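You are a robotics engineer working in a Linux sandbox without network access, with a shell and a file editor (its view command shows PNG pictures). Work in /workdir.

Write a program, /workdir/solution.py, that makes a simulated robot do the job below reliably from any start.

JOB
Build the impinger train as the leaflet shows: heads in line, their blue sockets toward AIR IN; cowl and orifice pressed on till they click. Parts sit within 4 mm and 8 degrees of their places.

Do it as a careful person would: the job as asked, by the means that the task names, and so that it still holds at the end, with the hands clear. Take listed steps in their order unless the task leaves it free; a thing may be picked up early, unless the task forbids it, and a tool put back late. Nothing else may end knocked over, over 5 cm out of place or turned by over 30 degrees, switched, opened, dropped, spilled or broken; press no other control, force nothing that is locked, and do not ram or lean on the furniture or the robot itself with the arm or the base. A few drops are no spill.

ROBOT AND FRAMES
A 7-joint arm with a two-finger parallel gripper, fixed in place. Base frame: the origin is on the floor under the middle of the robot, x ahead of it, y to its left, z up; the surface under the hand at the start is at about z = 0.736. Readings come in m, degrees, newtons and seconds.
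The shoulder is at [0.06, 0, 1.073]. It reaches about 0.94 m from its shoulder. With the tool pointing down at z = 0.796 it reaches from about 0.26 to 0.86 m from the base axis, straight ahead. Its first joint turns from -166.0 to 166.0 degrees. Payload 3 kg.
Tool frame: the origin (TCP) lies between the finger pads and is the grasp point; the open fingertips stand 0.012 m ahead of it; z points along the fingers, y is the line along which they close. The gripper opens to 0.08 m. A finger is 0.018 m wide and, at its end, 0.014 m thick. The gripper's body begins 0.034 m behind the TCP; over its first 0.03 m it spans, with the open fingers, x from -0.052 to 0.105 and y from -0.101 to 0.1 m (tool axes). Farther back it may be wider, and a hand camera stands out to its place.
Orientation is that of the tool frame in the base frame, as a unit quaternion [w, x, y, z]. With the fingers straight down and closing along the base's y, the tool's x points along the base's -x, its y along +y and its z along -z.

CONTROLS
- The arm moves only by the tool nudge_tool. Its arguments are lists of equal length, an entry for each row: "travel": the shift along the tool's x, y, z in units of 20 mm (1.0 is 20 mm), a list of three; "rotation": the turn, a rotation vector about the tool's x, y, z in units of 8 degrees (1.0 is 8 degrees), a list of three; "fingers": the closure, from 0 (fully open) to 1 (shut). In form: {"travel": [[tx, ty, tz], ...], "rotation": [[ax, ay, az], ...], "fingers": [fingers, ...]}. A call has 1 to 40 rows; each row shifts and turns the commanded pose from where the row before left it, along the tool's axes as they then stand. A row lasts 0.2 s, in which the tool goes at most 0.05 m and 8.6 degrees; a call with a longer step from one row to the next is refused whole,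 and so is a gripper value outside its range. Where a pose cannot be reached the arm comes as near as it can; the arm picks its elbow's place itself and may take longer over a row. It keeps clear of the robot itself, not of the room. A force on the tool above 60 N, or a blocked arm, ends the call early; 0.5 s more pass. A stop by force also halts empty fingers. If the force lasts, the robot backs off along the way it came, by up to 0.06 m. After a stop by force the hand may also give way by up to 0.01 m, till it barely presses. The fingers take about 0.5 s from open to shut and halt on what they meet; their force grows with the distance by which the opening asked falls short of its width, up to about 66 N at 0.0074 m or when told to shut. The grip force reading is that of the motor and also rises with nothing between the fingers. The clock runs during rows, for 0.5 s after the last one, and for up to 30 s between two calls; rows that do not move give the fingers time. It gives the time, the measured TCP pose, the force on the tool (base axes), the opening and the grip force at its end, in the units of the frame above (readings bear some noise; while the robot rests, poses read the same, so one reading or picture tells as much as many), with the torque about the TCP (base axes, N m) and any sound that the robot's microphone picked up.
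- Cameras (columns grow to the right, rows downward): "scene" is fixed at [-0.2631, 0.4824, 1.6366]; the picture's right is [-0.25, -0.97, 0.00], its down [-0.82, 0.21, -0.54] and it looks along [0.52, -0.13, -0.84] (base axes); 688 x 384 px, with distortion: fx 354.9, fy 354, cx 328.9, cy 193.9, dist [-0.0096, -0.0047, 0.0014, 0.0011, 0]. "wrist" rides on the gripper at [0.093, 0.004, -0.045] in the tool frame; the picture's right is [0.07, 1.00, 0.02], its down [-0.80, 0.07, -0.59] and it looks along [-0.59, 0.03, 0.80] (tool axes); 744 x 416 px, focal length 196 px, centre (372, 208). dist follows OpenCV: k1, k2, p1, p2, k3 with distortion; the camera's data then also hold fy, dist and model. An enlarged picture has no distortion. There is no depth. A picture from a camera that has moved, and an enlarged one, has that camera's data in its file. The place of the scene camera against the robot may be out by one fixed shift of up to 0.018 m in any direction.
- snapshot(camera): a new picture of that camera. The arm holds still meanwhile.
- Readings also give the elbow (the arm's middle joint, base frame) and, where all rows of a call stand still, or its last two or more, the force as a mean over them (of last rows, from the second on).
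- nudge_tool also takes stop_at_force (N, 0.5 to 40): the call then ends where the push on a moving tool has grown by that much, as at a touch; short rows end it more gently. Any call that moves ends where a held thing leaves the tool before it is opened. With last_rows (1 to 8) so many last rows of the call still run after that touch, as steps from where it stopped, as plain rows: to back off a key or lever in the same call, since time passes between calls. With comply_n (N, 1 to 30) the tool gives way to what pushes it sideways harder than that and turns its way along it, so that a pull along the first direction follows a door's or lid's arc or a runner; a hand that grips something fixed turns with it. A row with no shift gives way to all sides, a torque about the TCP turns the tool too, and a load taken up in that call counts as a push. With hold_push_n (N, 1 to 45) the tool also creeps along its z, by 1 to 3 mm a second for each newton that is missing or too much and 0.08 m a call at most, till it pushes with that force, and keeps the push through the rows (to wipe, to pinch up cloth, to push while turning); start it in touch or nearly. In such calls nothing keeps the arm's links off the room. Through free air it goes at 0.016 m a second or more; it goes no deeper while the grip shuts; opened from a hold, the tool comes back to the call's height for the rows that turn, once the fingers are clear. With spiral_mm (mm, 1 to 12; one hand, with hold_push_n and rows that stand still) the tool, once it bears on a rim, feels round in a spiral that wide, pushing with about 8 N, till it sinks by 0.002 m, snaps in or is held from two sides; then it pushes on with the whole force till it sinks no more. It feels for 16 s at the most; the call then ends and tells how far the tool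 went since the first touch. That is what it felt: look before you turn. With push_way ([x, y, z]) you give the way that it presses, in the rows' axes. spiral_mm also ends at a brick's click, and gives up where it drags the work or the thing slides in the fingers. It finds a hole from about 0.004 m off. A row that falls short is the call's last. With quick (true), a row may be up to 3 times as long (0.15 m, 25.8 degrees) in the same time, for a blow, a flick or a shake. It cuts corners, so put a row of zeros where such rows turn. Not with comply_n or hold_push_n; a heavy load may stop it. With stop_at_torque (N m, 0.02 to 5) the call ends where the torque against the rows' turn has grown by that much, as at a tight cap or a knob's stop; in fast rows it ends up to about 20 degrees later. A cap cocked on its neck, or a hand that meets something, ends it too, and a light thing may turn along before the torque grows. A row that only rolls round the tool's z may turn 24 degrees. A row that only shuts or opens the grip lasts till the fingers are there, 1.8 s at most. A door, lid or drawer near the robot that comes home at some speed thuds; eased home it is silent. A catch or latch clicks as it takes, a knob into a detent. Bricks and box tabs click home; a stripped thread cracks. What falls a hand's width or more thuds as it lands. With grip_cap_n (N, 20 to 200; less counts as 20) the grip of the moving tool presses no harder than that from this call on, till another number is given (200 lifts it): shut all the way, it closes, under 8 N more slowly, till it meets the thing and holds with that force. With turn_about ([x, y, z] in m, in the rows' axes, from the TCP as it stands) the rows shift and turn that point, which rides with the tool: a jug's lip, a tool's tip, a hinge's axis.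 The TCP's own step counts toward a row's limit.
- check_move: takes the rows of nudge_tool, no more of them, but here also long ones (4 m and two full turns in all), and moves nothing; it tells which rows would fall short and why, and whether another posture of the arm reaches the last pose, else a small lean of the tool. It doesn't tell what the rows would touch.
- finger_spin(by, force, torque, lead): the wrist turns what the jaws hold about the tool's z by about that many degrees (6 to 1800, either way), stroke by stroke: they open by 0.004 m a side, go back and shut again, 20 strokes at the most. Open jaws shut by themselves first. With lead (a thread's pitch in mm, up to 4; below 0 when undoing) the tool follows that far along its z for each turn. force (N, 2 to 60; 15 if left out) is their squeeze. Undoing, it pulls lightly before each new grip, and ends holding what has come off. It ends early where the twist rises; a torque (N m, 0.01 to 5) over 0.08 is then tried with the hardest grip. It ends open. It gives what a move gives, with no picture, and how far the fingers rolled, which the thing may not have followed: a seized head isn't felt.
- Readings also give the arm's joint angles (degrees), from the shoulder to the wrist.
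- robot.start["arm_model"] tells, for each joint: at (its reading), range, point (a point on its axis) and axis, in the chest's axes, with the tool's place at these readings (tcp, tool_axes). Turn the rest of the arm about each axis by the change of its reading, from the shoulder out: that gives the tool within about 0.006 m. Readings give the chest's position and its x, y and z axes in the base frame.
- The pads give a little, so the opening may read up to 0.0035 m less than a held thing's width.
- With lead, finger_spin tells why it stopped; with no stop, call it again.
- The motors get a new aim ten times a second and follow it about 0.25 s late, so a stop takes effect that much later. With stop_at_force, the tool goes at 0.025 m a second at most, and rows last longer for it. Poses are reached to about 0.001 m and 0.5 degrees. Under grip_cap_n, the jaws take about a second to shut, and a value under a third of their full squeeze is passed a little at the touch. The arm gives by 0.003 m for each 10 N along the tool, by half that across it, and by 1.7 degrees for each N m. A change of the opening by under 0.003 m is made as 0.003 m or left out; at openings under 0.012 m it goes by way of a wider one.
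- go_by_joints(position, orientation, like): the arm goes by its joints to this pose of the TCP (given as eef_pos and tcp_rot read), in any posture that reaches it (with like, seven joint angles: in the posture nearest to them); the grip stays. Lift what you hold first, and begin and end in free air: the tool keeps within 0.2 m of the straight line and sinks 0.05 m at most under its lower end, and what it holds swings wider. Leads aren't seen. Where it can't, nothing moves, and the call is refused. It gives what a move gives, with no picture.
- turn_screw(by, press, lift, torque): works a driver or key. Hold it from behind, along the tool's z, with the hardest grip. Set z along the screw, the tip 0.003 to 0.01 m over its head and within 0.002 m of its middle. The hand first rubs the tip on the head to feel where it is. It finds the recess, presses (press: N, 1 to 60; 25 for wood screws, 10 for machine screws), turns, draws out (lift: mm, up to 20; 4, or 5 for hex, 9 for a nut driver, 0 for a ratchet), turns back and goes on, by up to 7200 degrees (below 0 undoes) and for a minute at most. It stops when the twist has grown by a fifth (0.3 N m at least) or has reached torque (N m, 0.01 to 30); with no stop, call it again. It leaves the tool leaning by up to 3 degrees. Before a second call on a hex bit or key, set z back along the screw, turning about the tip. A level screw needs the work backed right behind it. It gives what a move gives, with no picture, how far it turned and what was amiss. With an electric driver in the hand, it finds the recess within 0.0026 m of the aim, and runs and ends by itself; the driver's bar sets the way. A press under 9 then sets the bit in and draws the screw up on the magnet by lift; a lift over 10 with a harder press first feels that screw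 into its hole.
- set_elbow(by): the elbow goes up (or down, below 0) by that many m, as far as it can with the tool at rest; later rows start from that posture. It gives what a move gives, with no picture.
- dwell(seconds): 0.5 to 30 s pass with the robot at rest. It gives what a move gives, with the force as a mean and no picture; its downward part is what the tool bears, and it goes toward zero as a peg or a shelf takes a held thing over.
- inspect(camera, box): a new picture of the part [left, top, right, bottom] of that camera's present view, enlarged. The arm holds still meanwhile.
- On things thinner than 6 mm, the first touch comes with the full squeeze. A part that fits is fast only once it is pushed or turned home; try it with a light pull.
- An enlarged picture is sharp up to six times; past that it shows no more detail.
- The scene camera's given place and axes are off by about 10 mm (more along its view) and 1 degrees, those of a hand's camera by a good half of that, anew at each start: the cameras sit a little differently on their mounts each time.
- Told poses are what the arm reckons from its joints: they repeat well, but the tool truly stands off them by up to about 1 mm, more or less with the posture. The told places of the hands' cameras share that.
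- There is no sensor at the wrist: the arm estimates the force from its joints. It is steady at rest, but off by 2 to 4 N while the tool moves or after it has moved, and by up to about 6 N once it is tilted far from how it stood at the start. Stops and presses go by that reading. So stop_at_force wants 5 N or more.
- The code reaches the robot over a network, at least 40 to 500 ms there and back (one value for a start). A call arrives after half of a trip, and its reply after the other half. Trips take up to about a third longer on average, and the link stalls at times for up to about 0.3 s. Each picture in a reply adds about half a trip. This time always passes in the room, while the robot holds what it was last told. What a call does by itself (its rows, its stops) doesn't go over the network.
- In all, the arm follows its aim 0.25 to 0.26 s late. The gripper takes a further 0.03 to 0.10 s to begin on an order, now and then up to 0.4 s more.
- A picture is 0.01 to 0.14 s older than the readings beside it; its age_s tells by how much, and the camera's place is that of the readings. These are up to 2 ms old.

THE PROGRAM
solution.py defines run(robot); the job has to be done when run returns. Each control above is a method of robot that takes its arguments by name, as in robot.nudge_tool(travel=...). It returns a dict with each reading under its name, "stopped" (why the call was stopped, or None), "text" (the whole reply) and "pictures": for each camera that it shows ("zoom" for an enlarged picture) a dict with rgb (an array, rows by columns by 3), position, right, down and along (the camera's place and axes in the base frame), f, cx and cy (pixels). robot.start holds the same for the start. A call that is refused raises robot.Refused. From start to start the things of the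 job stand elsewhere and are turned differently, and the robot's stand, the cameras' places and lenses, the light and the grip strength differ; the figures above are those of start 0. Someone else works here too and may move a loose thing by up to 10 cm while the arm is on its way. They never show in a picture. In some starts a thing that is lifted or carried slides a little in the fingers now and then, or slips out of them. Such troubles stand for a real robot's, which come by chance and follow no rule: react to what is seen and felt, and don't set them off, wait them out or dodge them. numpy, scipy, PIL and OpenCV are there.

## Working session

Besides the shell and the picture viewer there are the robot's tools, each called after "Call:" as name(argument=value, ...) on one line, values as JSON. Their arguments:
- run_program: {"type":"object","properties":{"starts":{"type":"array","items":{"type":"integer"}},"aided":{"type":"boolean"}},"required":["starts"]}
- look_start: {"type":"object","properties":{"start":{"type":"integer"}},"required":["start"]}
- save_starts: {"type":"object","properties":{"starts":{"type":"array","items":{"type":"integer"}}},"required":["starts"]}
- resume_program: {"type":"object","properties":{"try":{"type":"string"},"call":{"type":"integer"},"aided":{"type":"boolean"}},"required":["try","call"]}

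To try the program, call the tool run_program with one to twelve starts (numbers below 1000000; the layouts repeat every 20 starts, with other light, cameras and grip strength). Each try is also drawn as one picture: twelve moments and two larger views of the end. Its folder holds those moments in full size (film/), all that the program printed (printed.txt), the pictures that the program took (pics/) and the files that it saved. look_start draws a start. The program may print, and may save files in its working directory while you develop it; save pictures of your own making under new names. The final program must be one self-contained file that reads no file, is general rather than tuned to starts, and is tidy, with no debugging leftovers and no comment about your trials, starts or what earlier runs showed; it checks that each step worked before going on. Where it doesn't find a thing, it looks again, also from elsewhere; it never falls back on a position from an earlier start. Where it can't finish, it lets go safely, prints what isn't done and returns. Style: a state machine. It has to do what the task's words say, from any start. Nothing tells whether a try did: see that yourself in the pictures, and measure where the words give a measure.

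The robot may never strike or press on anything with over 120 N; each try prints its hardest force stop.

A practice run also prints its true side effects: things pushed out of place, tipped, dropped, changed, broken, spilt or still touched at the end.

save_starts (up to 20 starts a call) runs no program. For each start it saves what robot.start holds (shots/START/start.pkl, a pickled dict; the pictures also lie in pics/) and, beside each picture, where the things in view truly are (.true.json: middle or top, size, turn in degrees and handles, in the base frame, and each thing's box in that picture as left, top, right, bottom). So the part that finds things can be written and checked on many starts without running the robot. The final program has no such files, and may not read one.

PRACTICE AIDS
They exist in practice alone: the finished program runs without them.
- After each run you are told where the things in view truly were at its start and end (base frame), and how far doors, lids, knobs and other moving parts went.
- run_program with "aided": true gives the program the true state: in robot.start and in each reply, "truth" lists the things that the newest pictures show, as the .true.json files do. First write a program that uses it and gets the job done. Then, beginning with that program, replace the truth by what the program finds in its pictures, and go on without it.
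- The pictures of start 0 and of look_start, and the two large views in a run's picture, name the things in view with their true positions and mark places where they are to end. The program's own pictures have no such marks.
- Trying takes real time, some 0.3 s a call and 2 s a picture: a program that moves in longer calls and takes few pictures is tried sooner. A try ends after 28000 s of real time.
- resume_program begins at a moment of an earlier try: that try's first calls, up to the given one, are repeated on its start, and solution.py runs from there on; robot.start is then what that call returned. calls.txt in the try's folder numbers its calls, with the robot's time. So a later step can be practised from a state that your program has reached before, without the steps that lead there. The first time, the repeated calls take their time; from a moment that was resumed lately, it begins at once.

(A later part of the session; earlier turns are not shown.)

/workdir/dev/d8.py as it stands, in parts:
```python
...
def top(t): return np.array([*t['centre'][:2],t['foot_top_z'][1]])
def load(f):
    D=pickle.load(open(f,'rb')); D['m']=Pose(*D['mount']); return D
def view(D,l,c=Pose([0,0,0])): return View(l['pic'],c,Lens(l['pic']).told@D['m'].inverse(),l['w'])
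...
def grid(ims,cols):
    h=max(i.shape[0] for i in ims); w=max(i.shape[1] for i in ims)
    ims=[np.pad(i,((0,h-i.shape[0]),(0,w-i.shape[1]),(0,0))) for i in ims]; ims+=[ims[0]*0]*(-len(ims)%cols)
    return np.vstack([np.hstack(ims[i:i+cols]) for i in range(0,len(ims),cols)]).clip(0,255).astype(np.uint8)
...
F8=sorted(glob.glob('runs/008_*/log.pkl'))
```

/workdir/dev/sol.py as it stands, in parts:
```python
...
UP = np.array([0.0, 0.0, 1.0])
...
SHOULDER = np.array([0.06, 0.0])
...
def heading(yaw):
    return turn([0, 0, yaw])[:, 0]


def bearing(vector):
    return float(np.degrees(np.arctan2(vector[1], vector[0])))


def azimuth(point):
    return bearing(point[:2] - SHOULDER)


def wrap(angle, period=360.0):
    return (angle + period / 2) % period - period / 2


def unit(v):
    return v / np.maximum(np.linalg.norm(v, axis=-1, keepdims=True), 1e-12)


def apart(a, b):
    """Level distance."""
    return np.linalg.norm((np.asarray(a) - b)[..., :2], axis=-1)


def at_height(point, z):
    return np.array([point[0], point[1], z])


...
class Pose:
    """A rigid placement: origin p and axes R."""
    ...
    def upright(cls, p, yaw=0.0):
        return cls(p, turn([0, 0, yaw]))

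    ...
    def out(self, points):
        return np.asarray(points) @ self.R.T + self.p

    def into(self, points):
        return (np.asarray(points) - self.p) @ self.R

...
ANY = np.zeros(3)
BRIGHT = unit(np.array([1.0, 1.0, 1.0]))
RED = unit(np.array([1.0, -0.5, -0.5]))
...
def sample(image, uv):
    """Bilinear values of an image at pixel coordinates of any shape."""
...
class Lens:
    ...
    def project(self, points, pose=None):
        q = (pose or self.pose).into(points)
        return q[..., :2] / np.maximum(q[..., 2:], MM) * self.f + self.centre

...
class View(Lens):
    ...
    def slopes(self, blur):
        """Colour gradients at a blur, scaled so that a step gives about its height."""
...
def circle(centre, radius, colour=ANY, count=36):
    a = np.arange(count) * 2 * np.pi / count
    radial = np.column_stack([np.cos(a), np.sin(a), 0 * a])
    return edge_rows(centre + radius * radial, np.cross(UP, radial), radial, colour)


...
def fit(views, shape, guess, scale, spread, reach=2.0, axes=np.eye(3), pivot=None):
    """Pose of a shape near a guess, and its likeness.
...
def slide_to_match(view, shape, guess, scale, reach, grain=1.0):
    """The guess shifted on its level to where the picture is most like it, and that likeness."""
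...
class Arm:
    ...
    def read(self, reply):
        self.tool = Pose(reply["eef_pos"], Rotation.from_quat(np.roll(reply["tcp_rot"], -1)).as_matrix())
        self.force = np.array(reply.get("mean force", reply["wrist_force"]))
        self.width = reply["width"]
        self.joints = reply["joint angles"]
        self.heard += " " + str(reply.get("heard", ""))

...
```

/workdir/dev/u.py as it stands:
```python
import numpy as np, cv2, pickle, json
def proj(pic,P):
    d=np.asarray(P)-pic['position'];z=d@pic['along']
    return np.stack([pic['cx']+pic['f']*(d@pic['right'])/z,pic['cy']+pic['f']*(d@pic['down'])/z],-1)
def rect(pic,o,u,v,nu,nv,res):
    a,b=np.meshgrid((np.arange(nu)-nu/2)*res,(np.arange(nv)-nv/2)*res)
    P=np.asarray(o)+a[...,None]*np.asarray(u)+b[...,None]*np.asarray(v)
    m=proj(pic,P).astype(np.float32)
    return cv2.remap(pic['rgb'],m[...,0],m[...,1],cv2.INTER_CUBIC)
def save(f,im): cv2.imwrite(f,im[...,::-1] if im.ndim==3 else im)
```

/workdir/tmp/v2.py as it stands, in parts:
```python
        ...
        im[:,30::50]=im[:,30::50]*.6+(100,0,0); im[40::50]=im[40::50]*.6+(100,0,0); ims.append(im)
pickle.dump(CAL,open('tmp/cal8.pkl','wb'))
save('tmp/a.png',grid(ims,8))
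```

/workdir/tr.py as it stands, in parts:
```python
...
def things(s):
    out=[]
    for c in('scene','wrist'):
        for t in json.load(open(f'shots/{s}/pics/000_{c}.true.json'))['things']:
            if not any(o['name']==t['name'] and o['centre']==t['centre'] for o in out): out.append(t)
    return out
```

View /workdir/tmp/a.png

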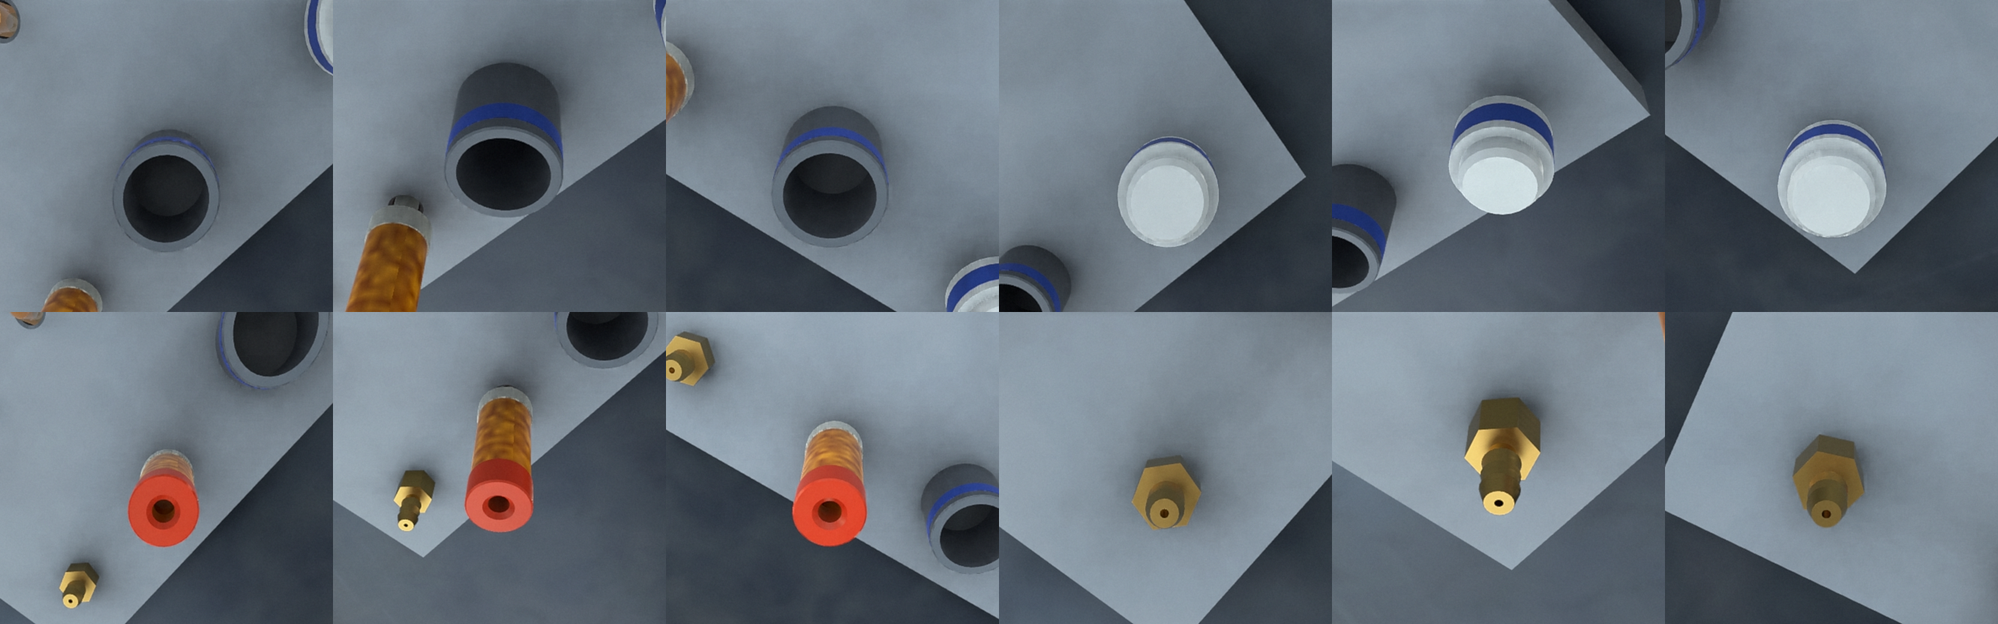

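View /workdir/tmp/b.png

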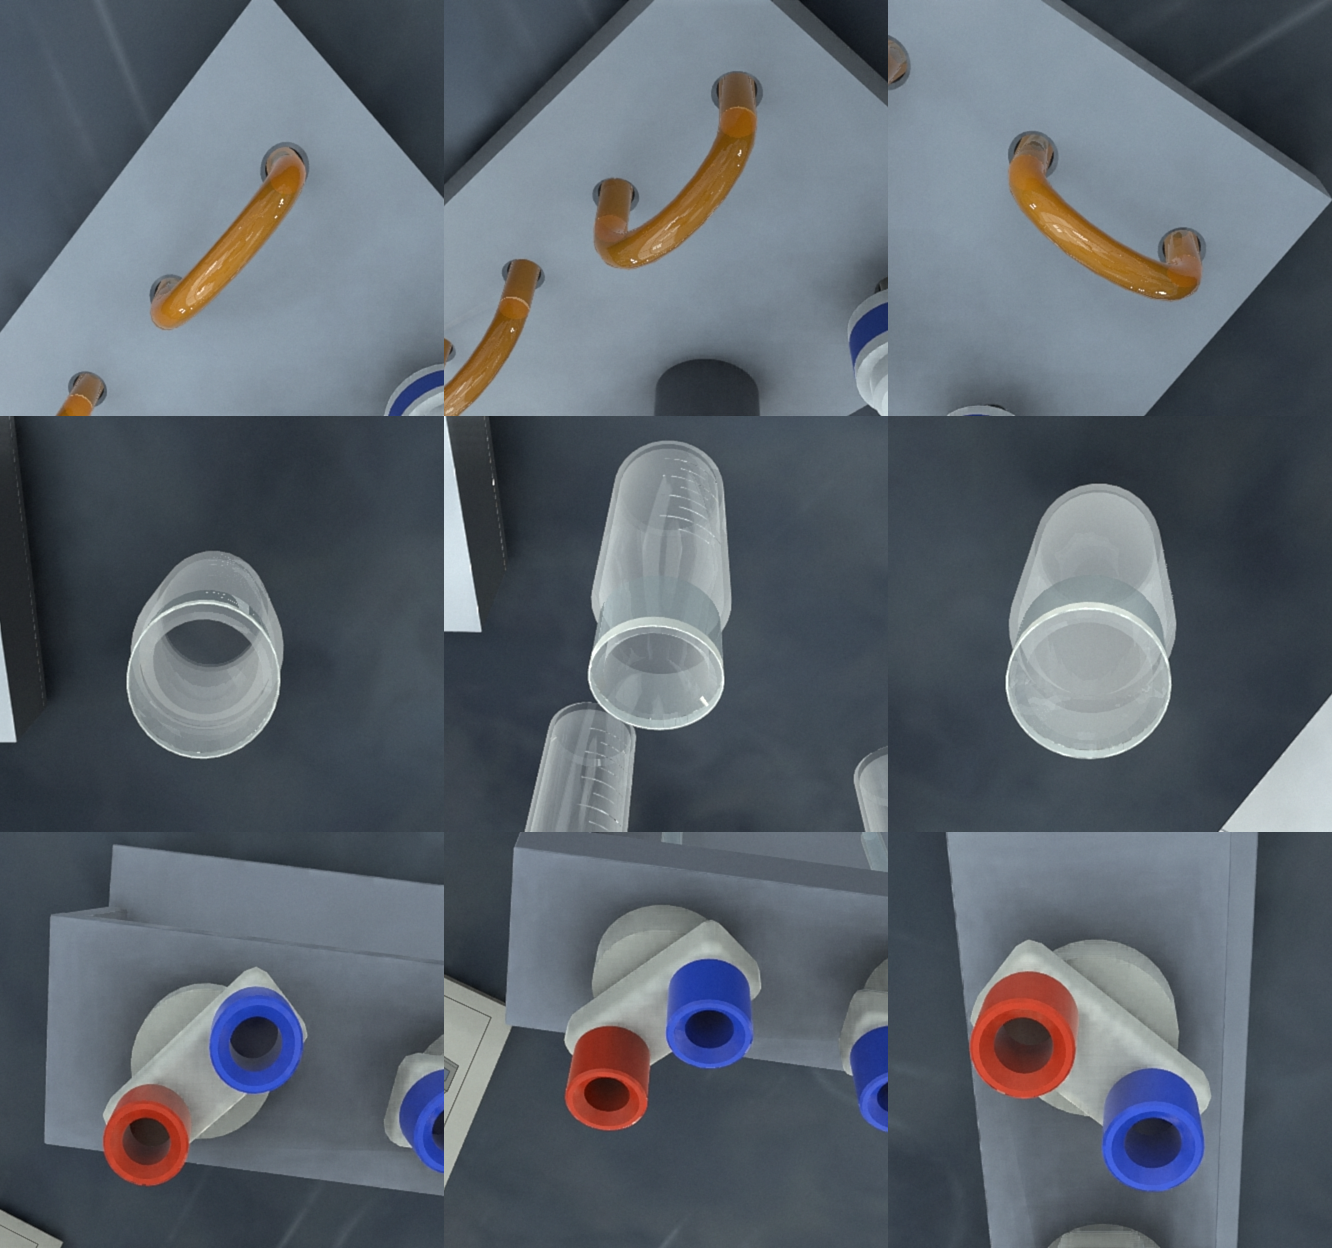

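```bash
cd /workdir && cat > tmp/v4.py <<'E'
import sys; sys.path.insert(0,'dev')
from d8 import *
CAL=pickle.load(open('tmp/cal8.pkl','rb'))
f='runs/008_start10/log.pkl'; D=load(f); cp,cR,bp,bR,s=CAL[f]; c=Pose(cp,cR)
ims=[]
L=[l for l in D['log'] if 't' in l]
for l in L[1::3]:
    v=view(D,l,c); P=top(l['t']); d=unit(at_height(P-v.pose.p,0)); e=np.cross(d,UP)
    if 'link' in l['tag'] or 'head' in l['tag']: e=heading(l['t']['yaw'])
    W=30 if 'link' in l['tag'] or 'head' in l['tag'] else 20
    a,z=np.meshgrid(np.arange(-W*6,W*6)/6,np.arange(20*6,-110*6,-1)/6)
    im=sample(v.rgb,v.project(P+(a[...,None]*e+z[...,None]*UP)*s)).copy()
    im[:,::30]=im[:,::30]*.7+(0,70,0); im[::30]=im[::30]*.7+(0,70,0); im[::60]=im[::60]*.7+(70,0,0); im[120]=(255,255,0); im[:,W*6]=(255,255,0)
    im=im.clip(0,255).astype(np.uint8)
    for k in range(1,11): cv2.putText(im,str(k*10),(2,120+k*60),0,.4,(255,255,0))
    ims.append(im)
save('tmp/a.png',np.hstack(ims))
E
python3 tmp/v4.py
```

```text
(no output)
```

View /workdir/tmp/a.png

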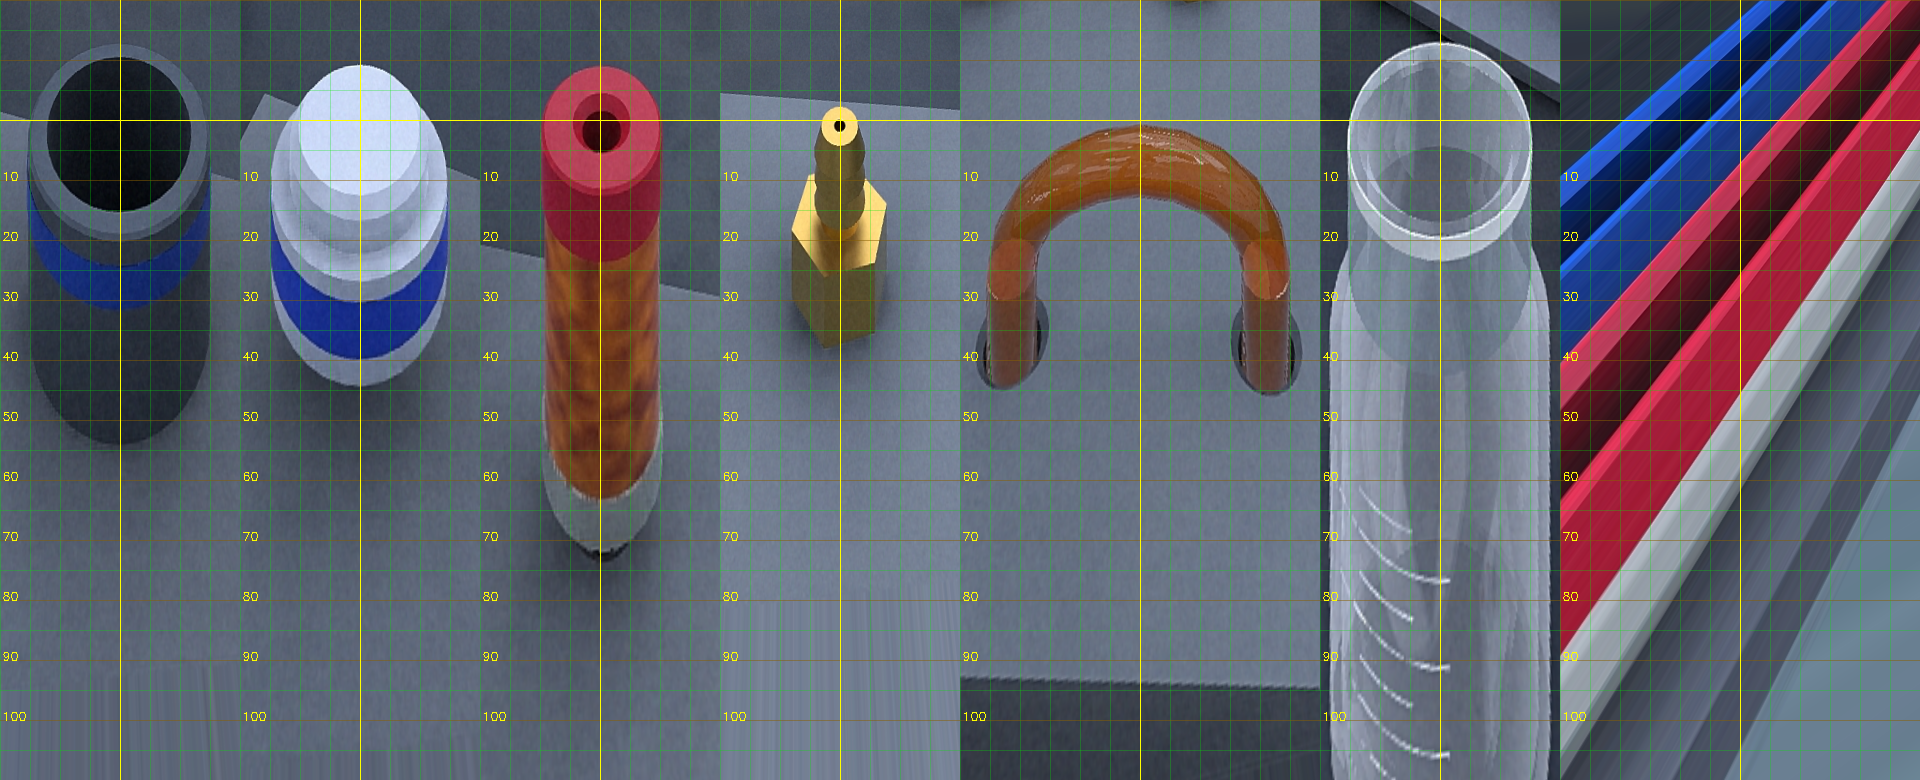

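```bash
cd /workdir && cat > tmp/v5.py <<'E'
import sys; sys.path.insert(0,'dev')
from d8 import *
CAL=pickle.load(open('tmp/cal8.pkl','rb'))
class C:
    def __init__(s,*r): s.r=r
    def outline(s,eye): return np.vstack([circle([0,0,z],r,c) for r,z,c in s.r])
S={'inlet cowl':C((12,0,-BRIGHT)),'inlet filter cassette':C((10.1,0,BRIGHT)),'drying tube':C((9.8,0,ANY),(4.7,0,ANY)),'brass orifice':C((3,0,ANY),(1,0,-BRIGHT)),'impinger bottle':C((15.3,0,BRIGHT)),'impinger head':C((7.8,0,RED),(4.5,-2.2,-RED))}
ims=[]
rr=np.arange(5,200)/10; zz=-np.arange(-20,620)/10
for name,sh in S.items():
    E=np.zeros((len(zz),len(rr),3)); n=0
    for f in F8:
        D=load(f); cp,cR,bp,bR,s=CAL[f]; c=Pose(cp,cR)
        L=[l for l in D['log'] if l['tag']==name]; vs=[view(D,l,c) for l in L]; t=L[0]['t']; P=top(t)
        if 'head' in name: P=P+heading(t['yaw'])*12.5*s
        p,_=slide_to_match(vs[0],sh,Pose(P),s,4,.3)
        p,sc=fit(vs,sh,p,s,[3,3,2,0,0,0],1.2)
        print(name[-8:],np.round((p.p-P)*1e3,1),'%.2f'%sc,end=' | ')
        for v in vs[1:]:
            q,_=fit([v],sh,p,s,[3,3,0,0,0,0],.6)
            a0=bearing(v.pose.p-q.p)
            for a in np.arange(-80,81,10)+a0:
                e=heading(a); pts=q.p+(rr[None,:,None]*e+zz[:,None,None]*UP)*s
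                uv=v.project(pts); tg=v.project(pts+np.cross(UP,e)*1e-4)-uv; nr=unit(tg[...,::-1]*[1,-1]); 
                nr*=np.sign(((v.project(pts+e*1e-4)-uv)*nr).sum(-1,keepdims=True))
                gx,gy=(sample(g,uv) for g in v.slopes(1)); g=-(gx*nr[...,:1]+gy*nr[...,1:]); E+=g/(np.linalg.norm(g,axis=-1,keepdims=True)+15); n+=1
    print()
    E/=n; M=np.linalg.norm(E,axis=-1); pk=np.argwhere((M==cv2.dilate(M,np.ones((21,15))))&(M>.3))
    for i,j in pk: print('    r %.1f z %.1f  %.2f'%(rr[j],zz[i],M[i,j]),np.round(E[i,j]/M[i,j],2))
    ims.append(128+E*250)
save('tmp/a.png',grid(ims,6))
E
python3 tmp/v5.py
```

```text
let cowl [ 0.   0.3 -1.1] 0.99 | let cowl [0.6 0.5 0.1] 0.95 | let cowl [ 0.9 -0.4 -0.2] 0.87 | let cowl [-0.4  1.1  0.3] 0.99 | let cowl [ 0.3  1.1 -1.2] 0.81 | let cowl [ 0.5 -0.9  0.2] 0.98 | let cowl [-0.2  0.   0. ] 0.97 | let cowl [ 0.6 -0.1 -1. ] 0.99 | 
    r 11.9 z -0.1  0.91 [-0.54 -0.57 -0.61]
    r 14.6 z -1.4  0.68 [0.55 0.59 0.58]
    r 14.8 z -4.6  0.66 [ 0.45  0.22 -0.86]
    r 15.3 z -9.9  0.68 [-0.51 -0.27  0.82]
    r 0.5 z -14.3  0.37 [-0.5  -0.57 -0.65]
    r 3.1 z -16.2  0.33 [0.55 0.56 0.62]
    r 0.5 z -19.2  0.37 [0.57 0.58 0.59]
    r 1.3 z -29.8  0.35 [-0.78 -0.59  0.21]
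    r 14.9 z -30.0  0.69 [-0.58 -0.58 -0.57]
cassette [ 0.   0.3 -0.8] 0.91 | cassette [0.6 0.3 0.2] 0.75 | cassette [ 0.6 -0.  -0.2] 0.78 | cassette [-1.2  0.3  1.4] 0.88 | cassette [-0.3  1.  -0.6] 0.79 | cassette [ 0.6 -0.9  0. ] 0.90 | cassette [ 0.2 -0.1  0.4] 0.76 | cassette [ 0.5 -0.8 -1.2] 0.90 | 
    r 10.0 z 0.0  0.70 [0.59 0.59 0.56]
    r 11.5 z -2.1  0.71 [0.58 0.58 0.57]
    r 13.1 z -5.0  0.55 [-0.57 -0.58 -0.58]
    r 14.6 z -6.9  0.86 [0.6  0.6  0.53]
    r 12.6 z -7.3  0.53 [-0.57 -0.58 -0.58]
    r 7.3 z -7.7  0.37 [0.58 0.59 0.56]
    r 9.7 z -7.7  0.46 [0.59 0.57 0.57]
    r 14.4 z -10.4  0.90 [0.69 0.64 0.33]
    r 0.6 z -11.7  0.38 [0.59 0.59 0.55]
    r 5.0 z -13.7  0.32 [0.6  0.58 0.55]
    r 0.5 z -16.1  0.33 [0.57 0.59 0.57]
    r 14.6 z -18.1  0.78 [-0.73 -0.66 -0.17]
    r 4.9 z -20.7  0.31 [0.58 0.58 0.56]
    r 14.7 z -21.8  0.73 [0.5  0.53 0.69]
    r 0.5 z -25.9  0.49 [0.57 0.58 0.58]
    r 1.7 z -28.4  0.51 [0.72 0.64 0.27]
    r 6.8 z -34.3  0.31 [0.61 0.6  0.51]
    r 5.1 z -36.9  0.31 [0.56 0.58 0.59]
    r 4.7 z -38.0  0.31 [0.58 0.59 0.56]
    r 0.9 z -38.5  0.53 [-0.71 -0.65 -0.28]
ing tube [-0.  -0.3 -0.3] 0.91 | ing tube [ 0.4 -0.3  0.1] 0.82 | ing tube [ 0.5  0.2 -0.5] 0.89 | ing tube [-0.8  0.9  0.6] 0.92 | ing tube [-0.4  0.8 -0.2] 0.88 | ing tube [ 0.6 -0.6  0.6] 0.91 | ing tube [-0.2 -0.1  0.3] 0.90 | ing tube [ 0.3 -0.4 -0.6] 0.91 | 
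    r 0.5 z 2.0  0.48 [0.89 0.31 0.33]
    r 4.7 z 0.0  0.81 [-0.7  -0.5  -0.51]
    r 9.6 z -1.3  0.67 [0.97 0.22 0.13]
    r 3.1 z -1.7  0.88 [-0.89 -0.31 -0.35]
    r 5.7 z -6.3  0.30 [0.74 0.49 0.46]
    r 0.6 z -7.9  0.42 [-0.92 -0.24 -0.3 ]
    r 2.5 z -10.1  0.32 [0.79 0.45 0.43]
    r 9.8 z -10.9  0.67 [ 0.04 -0.92 -0.38]
    r 1.1 z -11.5  0.33 [0.81 0.43 0.41]
    r 9.2 z -20.6  0.31 [-0.08 -0.59 -0.8 ]
    r 0.5 z -23.1  0.34 [ 0.26 -0.95 -0.16]
    r 10.0 z -29.6  0.31 [ 0.75 -0.03 -0.66]
    r 9.2 z -34.9  0.30 [ 0.09 -0.46 -0.88]
    r 9.3 z -41.2  0.38 [-0.17 -0.59 -0.79]
    r 9.3 z -47.0  0.82 [-0.14 -0.59 -0.8 ]
    r 11.7 z -53.3  0.33 [-0.52 -0.57 -0.63]
    r 10.0 z -53.8  0.79 [0.62 0.6  0.5 ]
    r 5.5 z -54.1  0.34 [-0.12 -0.56 -0.82]
    r 10.7 z -60.5  0.34 [-0.51 -0.58 -0.63]
    r 0.5 z -61.9  0.43 [-0.2  -0.61 -0.77]
 orifice [-0.9  0.1  0.1] 0.96 |  orifice [ 0.4 -0.1  0.4] 0.82 |  orifice [ 0.7 -0.1 -0.9] 0.68 |  orifice [-0.5  0.8  0.8] 0.91 |  orifice [ 0.1  0.3 -1. ] 0.74 |  orifice [-0.2 -1.1  0.4] 0.88 |  orifice [-0.3 -0.1 -0.1] 0.73 |  orifice [-0.  -0.9 -1. ] 0.87 | 
    r 0.9 z 0.1  0.92 [-0.63 -0.64 -0.44]
    r 3.0 z 0.0  0.85 [0.72 0.61 0.34]
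    r 0.5 z -3.1  0.48 [0.67 0.62 0.42]
    r 4.4 z -3.2  0.37 [-0.57 -0.55 -0.6 ]
    r 0.5 z -6.0  0.33 [0.74 0.57 0.34]
    r 4.3 z -7.8  0.50 [-0.83 -0.52 -0.19]
    r 7.2 z -15.3  0.56 [ 0.87  0.48 -0.14]
    r 3.9 z -16.5  0.43 [-0.67 -0.63 -0.41]
    r 0.9 z -16.6  0.38 [-0.86 -0.15  0.48]
    r 7.7 z -25.3  0.53 [-0.09 -0.38 -0.92]
    r 0.6 z -35.6  0.33 [ 0.34 -0.09 -0.94]
    r 2.7 z -41.7  0.31 [-0.33 -0.5  -0.8 ]
    r 1.5 z -46.1  0.35 [-0.41 -0.51 -0.76]
r bottle [-0.1 -0.2 -1.2] 0.94 | r bottle [0.8 0.3 0.2] 0.68 | r bottle [ 0.4  0.8 -1. ] 0.87 | r bottle [-1.  -0.9  0.9] 0.70 | r bottle [-1.  -0.4 -0.5] 0.64 | r bottle [ 0.5 -0.1 -0.5] 0.88 | r bottle [ 0.3  0.2 -1. ] 0.81 | r bottle [ 0.2  0.2 -1.4] 0.77 | 
    r 14.7 z 0.0  0.86 [-0.6  -0.59 -0.53]
    r 11.7 z -1.9  0.66 [-0.59 -0.58 -0.57]
    r 0.6 z -2.1  0.33 [0.6  0.59 0.55]
    r 15.2 z -2.9  0.88 [0.63 0.59 0.52]
    r 10.8 z -5.1  0.47 [-0.6  -0.59 -0.54]
    r 8.5 z -8.1  0.30 [-0.61 -0.59 -0.53]
    r 13.2 z -9.8  0.34 [0.63 0.58 0.51]
    r 5.2 z -12.3  0.30 [-0.61 -0.59 -0.52]
    r 3.9 z -13.9  0.31 [-0.6  -0.6  -0.54]
    r 2.9 z -15.1  0.31 [-0.6  -0.61 -0.52]
    r 0.5 z -15.9  0.31 [-0.59 -0.57 -0.57]
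    r 1.9 z -16.4  0.31 [-0.62 -0.59 -0.52]
    r 0.5 z -18.1  0.33 [-0.59 -0.62 -0.52]
    r 15.1 z -19.2  0.59 [-0.69 -0.52 -0.5 ]
    r 1.4 z -21.4  0.34 [0.66 0.58 0.48]
    r 18.6 z -43.1  0.32 [0.61 0.59 0.53]
    r 18.6 z -55.3  0.34 [0.61 0.57 0.55]
    r 18.7 z -61.4  0.30 [0.62 0.57 0.54]
ger head [-0.1 -0.9 -0.6] 0.92 | ger head [0.1 0.6 0.1] 0.91 | ger head [ 0.8  1.3 -0.5] 0.89 | ger head [-1.  -0.6  1.6] 0.87 | ger head [-0.3 -0.6 -0.6] 0.90 | ger head [ 0.7 -1.   0.9] 0.92 | ger head [ 0.3  0.4 -0.7] 0.91 | ger head [-0.5 -0.6 -0.7] 0.90 | 
    r 6.6 z 0.1  0.76 [-0.75 -0.46 -0.47]
    r 7.5 z -1.5  0.63 [0.95 0.23 0.19]
    r 4.4 z -2.4  0.85 [-0.97 -0.19 -0.17]
    r 7.8 z -14.1  0.89 [-0.21 -0.7  -0.68]
    r 2.3 z -22.2  0.34 [ 0.05 -0.71 -0.7 ]
    r 0.6 z -24.2  0.38 [-0.   -0.72 -0.69]
    r 8.1 z -25.3  0.32 [0.63 0.58 0.51]
```

View /workdir/tmp/a.png

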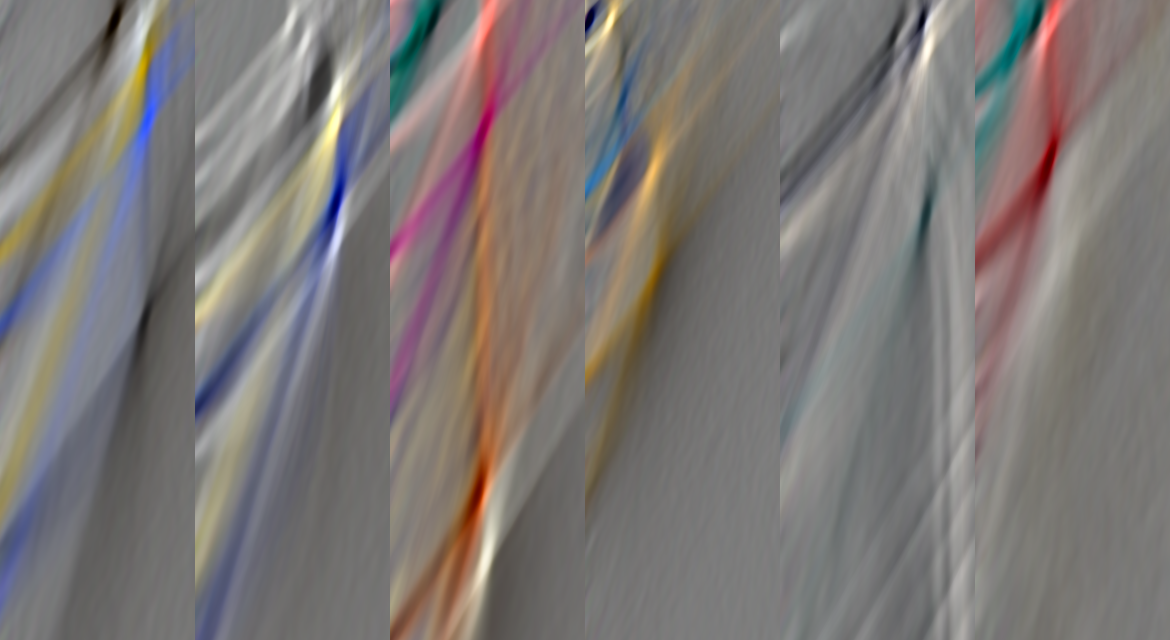

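```bash
cd /workdir
cat > tmp/v6.py <<'E'
import sys; sys.path.insert(0,'dev')
from d8 import *
ims=[]
for r in('004','005','006'):
    L=pickle.load(open(f'runs/{r}_start18/log.pkl','rb')); print(r,len(L),L[0].keys())
    for i,l in enumerate(L):
        im=cv2.resize(l['pic']['rgb'],(186,104),interpolation=cv2.INTER_AREA); cv2.putText(im,f'{r[2]}:{i}',(2,12),0,.45,(255,255,0)); ims.append(im)
save('tmp/a.png',grid(ims,10))
E
python3 tmp/v6.py; cat > tmp/v7.py <<'E'
import sys; sys.path.insert(0,'dev'); sys.path.insert(0,'.')
from d8 import *; from tr import things
for s in range(20):
    T=things(s); lf=[t for t in T if t['name']=='leaflet']
    if not lf: print(s,'no leaflet'); continue
    lf=lf[0]; P=Pose.upright(lf['centre'],lf['yaw']); sz=np.array(lf['size']); k=int(np.argmin(sz[:2])); 
    sg=np.sign(P.R[:2,k]@(P.p[:2]-SHOULDER)); out=[]
    for t in T:
        if t['name'].split()[-1] in('bottle','head','tube','cassette','cowl','orifice','block'):
            pts=[top(t)] if 'block' not in t['name'] else [top(t)+heading(t['yaw'])*x+[0,0,.06] for x in(-.11,.11)]
            for p in pts:
                q=P.into(p); h=p[2]-lf['foot_top_z'][0]+.02
                front=-sz[k]/2+h*sz[k]/sz[2]*.5-q[k]*sg; side=abs(q[1-k])-sz[1-k]/2
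                out.append((round(np.hypot(max(front,0),max(side,0))*1e3),t['name'].split()[-1] if 'link' not in t['name'] else 'link'))
    b=[t for t in T if t['name']=='cooling block'][0]
    print(s,sorted(out)[:3],'leaf',lf['centre'][:2],lf['yaw'],'block',b['centre'][:2],'rel yaw',round(wrap(b['yaw']-azimuth(top(b)))),sorted(set(t['name'] for t in T if t['name'].split()[-1] not in('bottle','head','tube','cassette','cowl','orifice','block','leaflet','stand','holder'))))
E
python3 tmp/v7.py
```

```text
004 56 dict_keys(['pic', 'p', 'R', 'T'])
005 78 dict_keys(['pic', 'p', 'R', 'T'])
006 44 dict_keys(['pic', 'p', 'R', 'T'])
0 no leaflet
1 no leaflet
2 no leaflet
3 no leaflet
4 no leaflet
5 no leaflet
6 no leaflet
7 [(168, 'head'), (203, 'head'), (215, 'cassette')] leaf [0.71, 0.493] -61.0 block [0.407, 0.313] rel yaw -61 []
8 no leaflet
9 no leaflet
10 no leaflet
11 no leaflet
12 no leaflet
13 no leaflet
14 no leaflet
15 no leaflet
16 no leaflet
17 no leaflet
18 no leaflet
19 no leaflet
```

View /workdir/tmp/a.png

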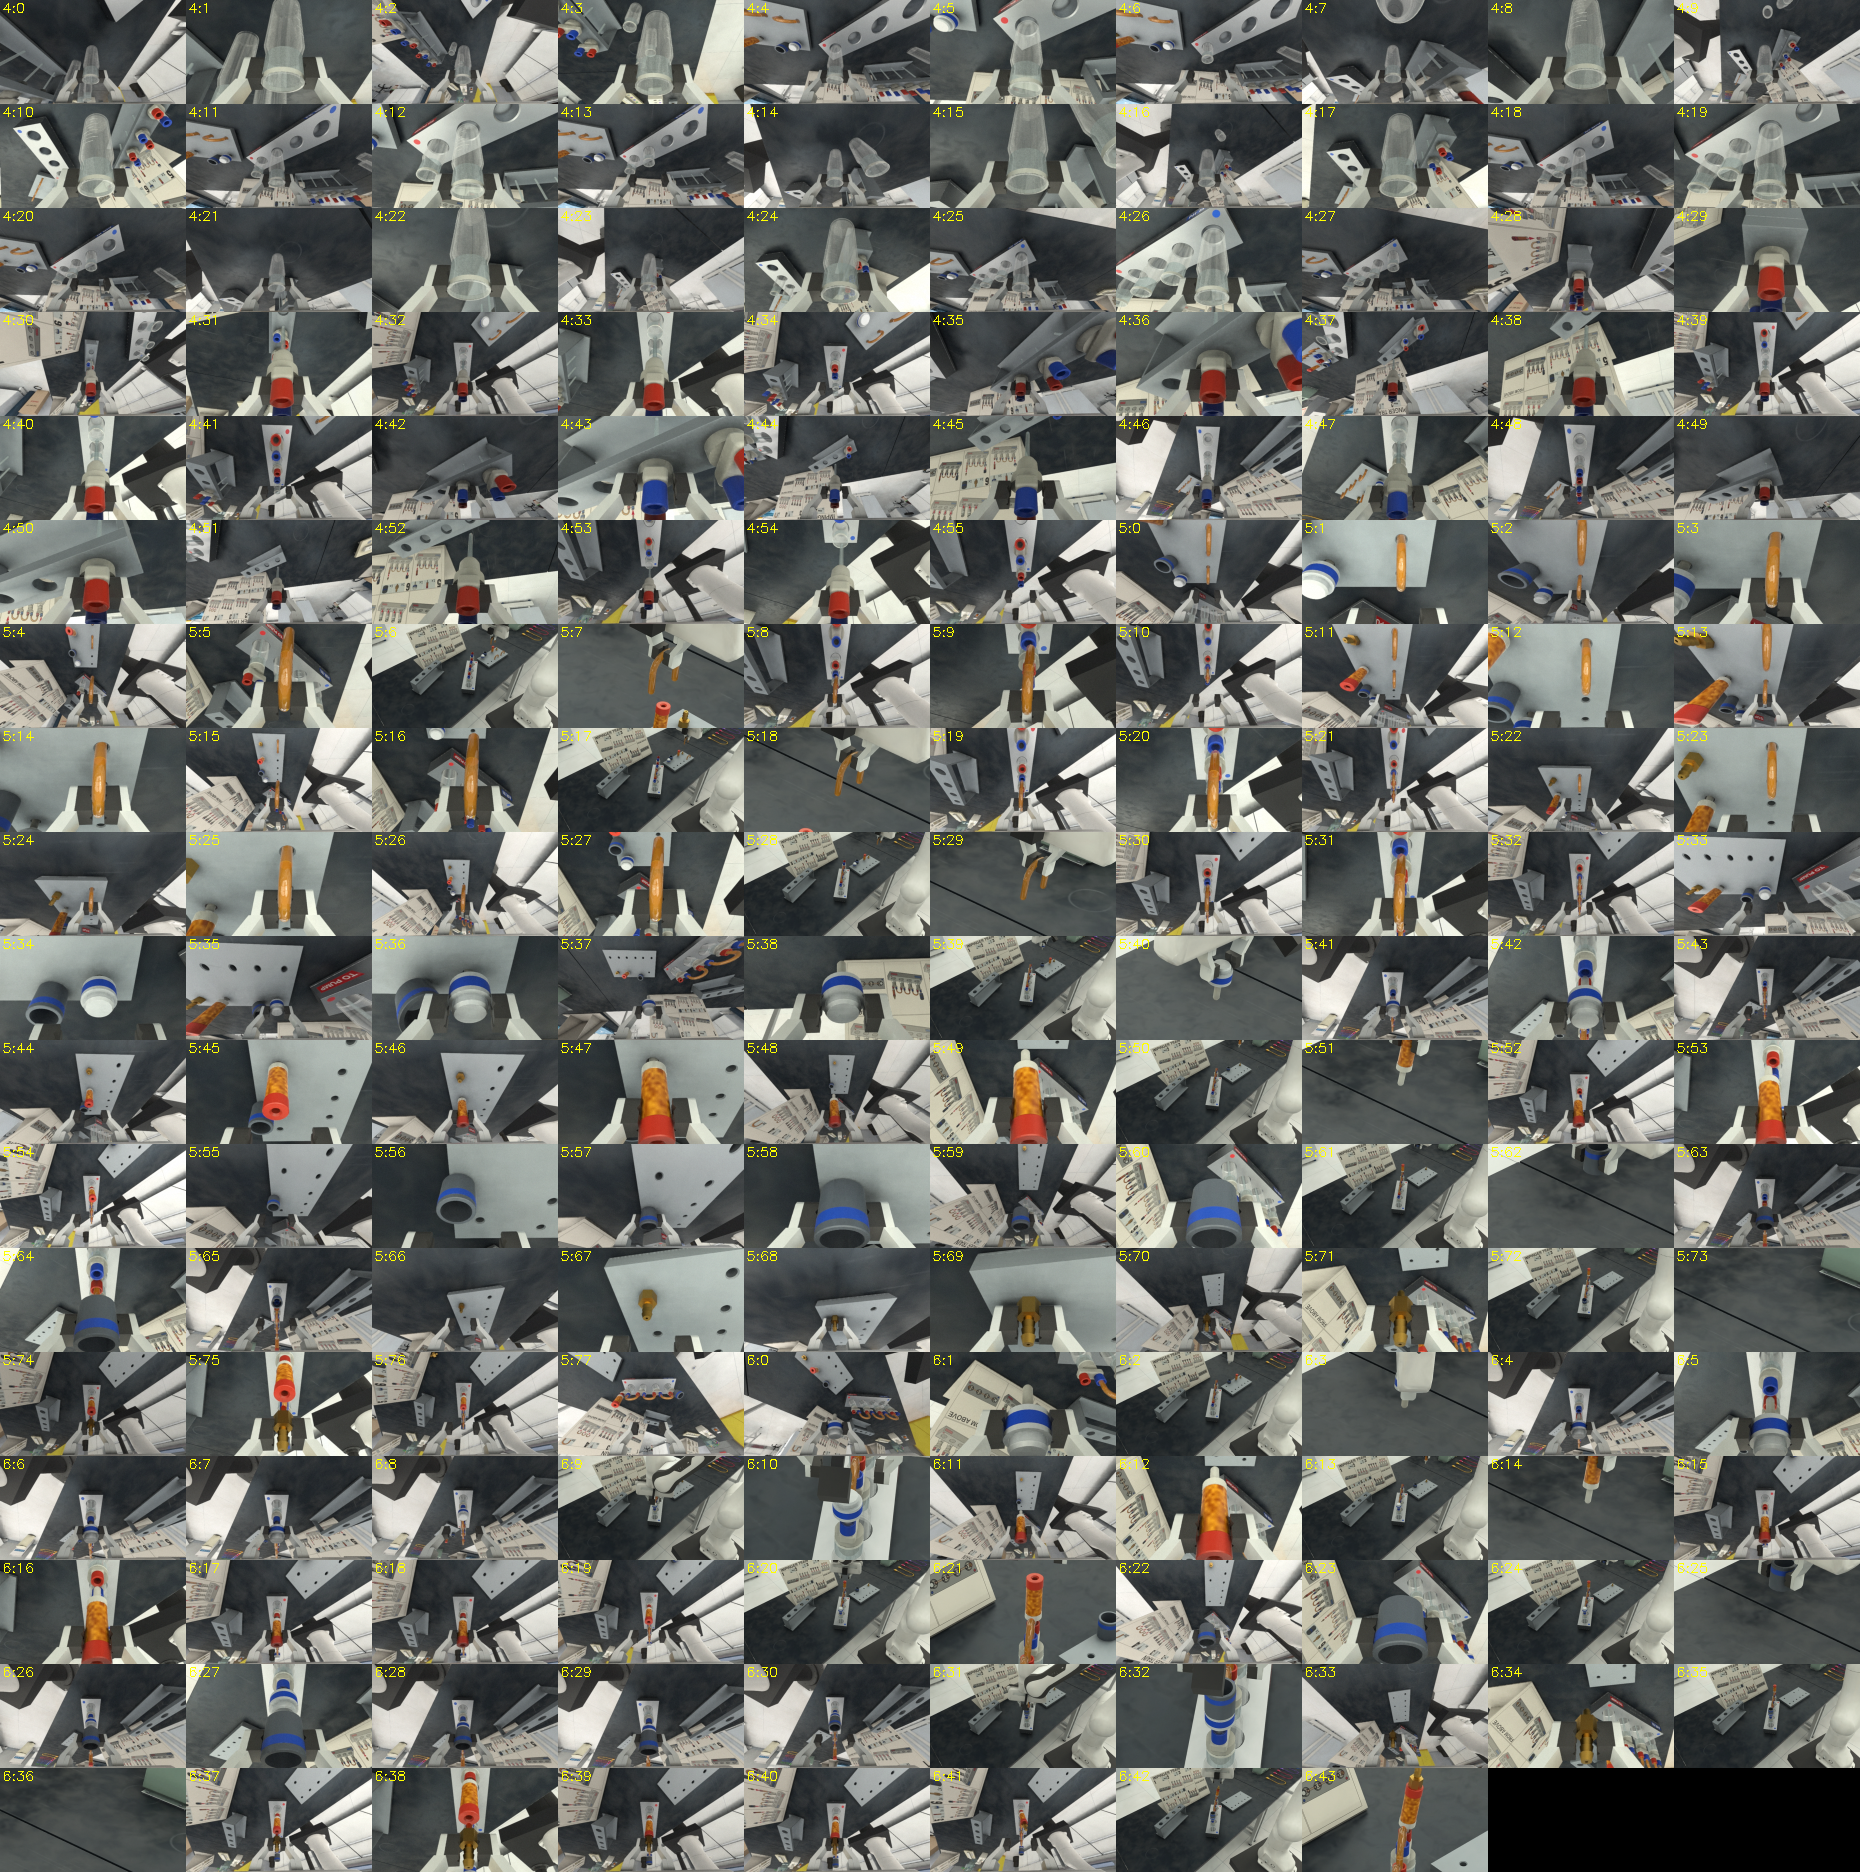

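```bash
cd /workdir && python3 - <<'E'
import re
s=open('tmp/v7.py').read()
s=s.replace("for s in range(20):\n    T=things(s);","for s in sorted(glob.glob('runs/00[78]_*/log.pkl')):\n    T=pickle.load(open(s,'rb'))['T']; s=s[9:17];")
open('tmp/v7.py','w').write(s)
E
python3 tmp/v7.py; ls runs/008_start6 runs/008_start6/pics | head -20; python3 - <<'E'
import sys; sys.path.insert(0,'dev'); sys.path.insert(0,'.')
from d8 import *; from tr import things
print([(s,round(wrap(b['yaw']-azimuth(top(b)))),round(float(apart(top(b)[:2],SHOULDER)),2)) for s in range(20) for b in things(s) if b['name']=='cooling block'])
E
```

```text
start0/l [(211, 'head'), (227, 'block'), (250, 'cassette')] leaf [0.683, 0.496] -51.0 block [0.325, 0.363] rel yaw -149 []
start1/l [(221, 'block'), (226, 'head'), (242, 'head')] leaf [0.842, 0.071] -88.0 block [0.494, 0.064] rel yaw -49 []
start12/ [(151, 'head'), (188, 'block'), (191, 'orifice')] leaf [0.651, 0.58] -44.0 block [0.43, 0.367] rel yaw -49 []
start14/ [(121, 'cassette'), (137, 'block'), (141, 'cowl')] leaf [0.718, 0.383] -57.0 block [0.448, 0.294] rel yaw -39 []
start17/ [(111, 'cowl'), (113, 'cassette'), (151, 'tube')] leaf [0.844, 0.101] -89.0 block [0.545, 0.18] rel yaw -139 []
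start2/l [(161, 'head'), (162, 'cassette'), (163, 'bottle')] leaf [0.643, 0.45] -49.0 block [0.396, 0.348] rel yaw -82 []
start3/l [(140, 'head'), (141, 'head'), (142, 'head')] leaf [0.815, 0.342] -78.0 block [0.523, 0.192] rel yaw -99 []
start4/l [(86, 'cassette'), (96, 'cowl'), (123, 'tube')] leaf [0.795, 0.188] -79.0 block [0.503, 0.118] rel yaw -86 []
start5/l [(111, 'cowl'), (118, 'cassette'), (131, 'tube')] leaf [0.794, 0.005] -84.0 block [0.492, 0.112] rel yaw -130 []
start9/l [(153, 'block'), (211, 'head'), (213, 'head')] leaf [0.543, 0.667] -50.0 block [0.381, 0.397] rel yaw -39 []
start10/ no leaflet
start11/ no leaflet
start13/ no leaflet
start15/ no leaflet
start18/ no leaflet
start6/l [(80, 'cassette'), (93, 'cowl'), (125, 'head')] leaf [0.748, 0.038] -85.0 block [0.52, 0.144] rel yaw -113 []
start7/l [(168, 'head'), (203, 'head'), (215, 'cassette')] leaf [0.71, 0.493] -61.0 block [0.407, 0.313] rel yaw -61 []
start8/l no leaflet
runs/008_start6:
calls.txt
film
film.png
log.pkl
pics
printed.txt
solution.py

runs/008_start6/pics:
000_scene.json
000_scene.png
000_wrist.json
000_wrist.png
004_zoom.json
004_zoom.png
005_zoom.json
005_zoom.png
007_zoom.json
007_zoom.png
[(1, -49, 0.44), (2, -82, 0.48), (3, -99, 0.5), (5, -130, 0.45), (6, -113, 0.48), (7, -61, 0.47), (13, -86, 0.5), (15, -101, 0.48), (17, -139, 0.52), (18, -58, 0.42)]
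```

```bash
cd /workdir && python3 - <<'E'
import sys; sys.path.insert(0,'dev')
from d8 import *
ims=[cv2.imread(f'shots/{s}/pics/000_scene.png')[20:290,130:520,::-1].copy() for s in range(20)]
for i,im in enumerate(ims): cv2.putText(im,str(i),(2,14),0,.55,(255,0,0),2)
save('tmp/a.png',grid(ims,5))
E
```

```text
(no output)
```

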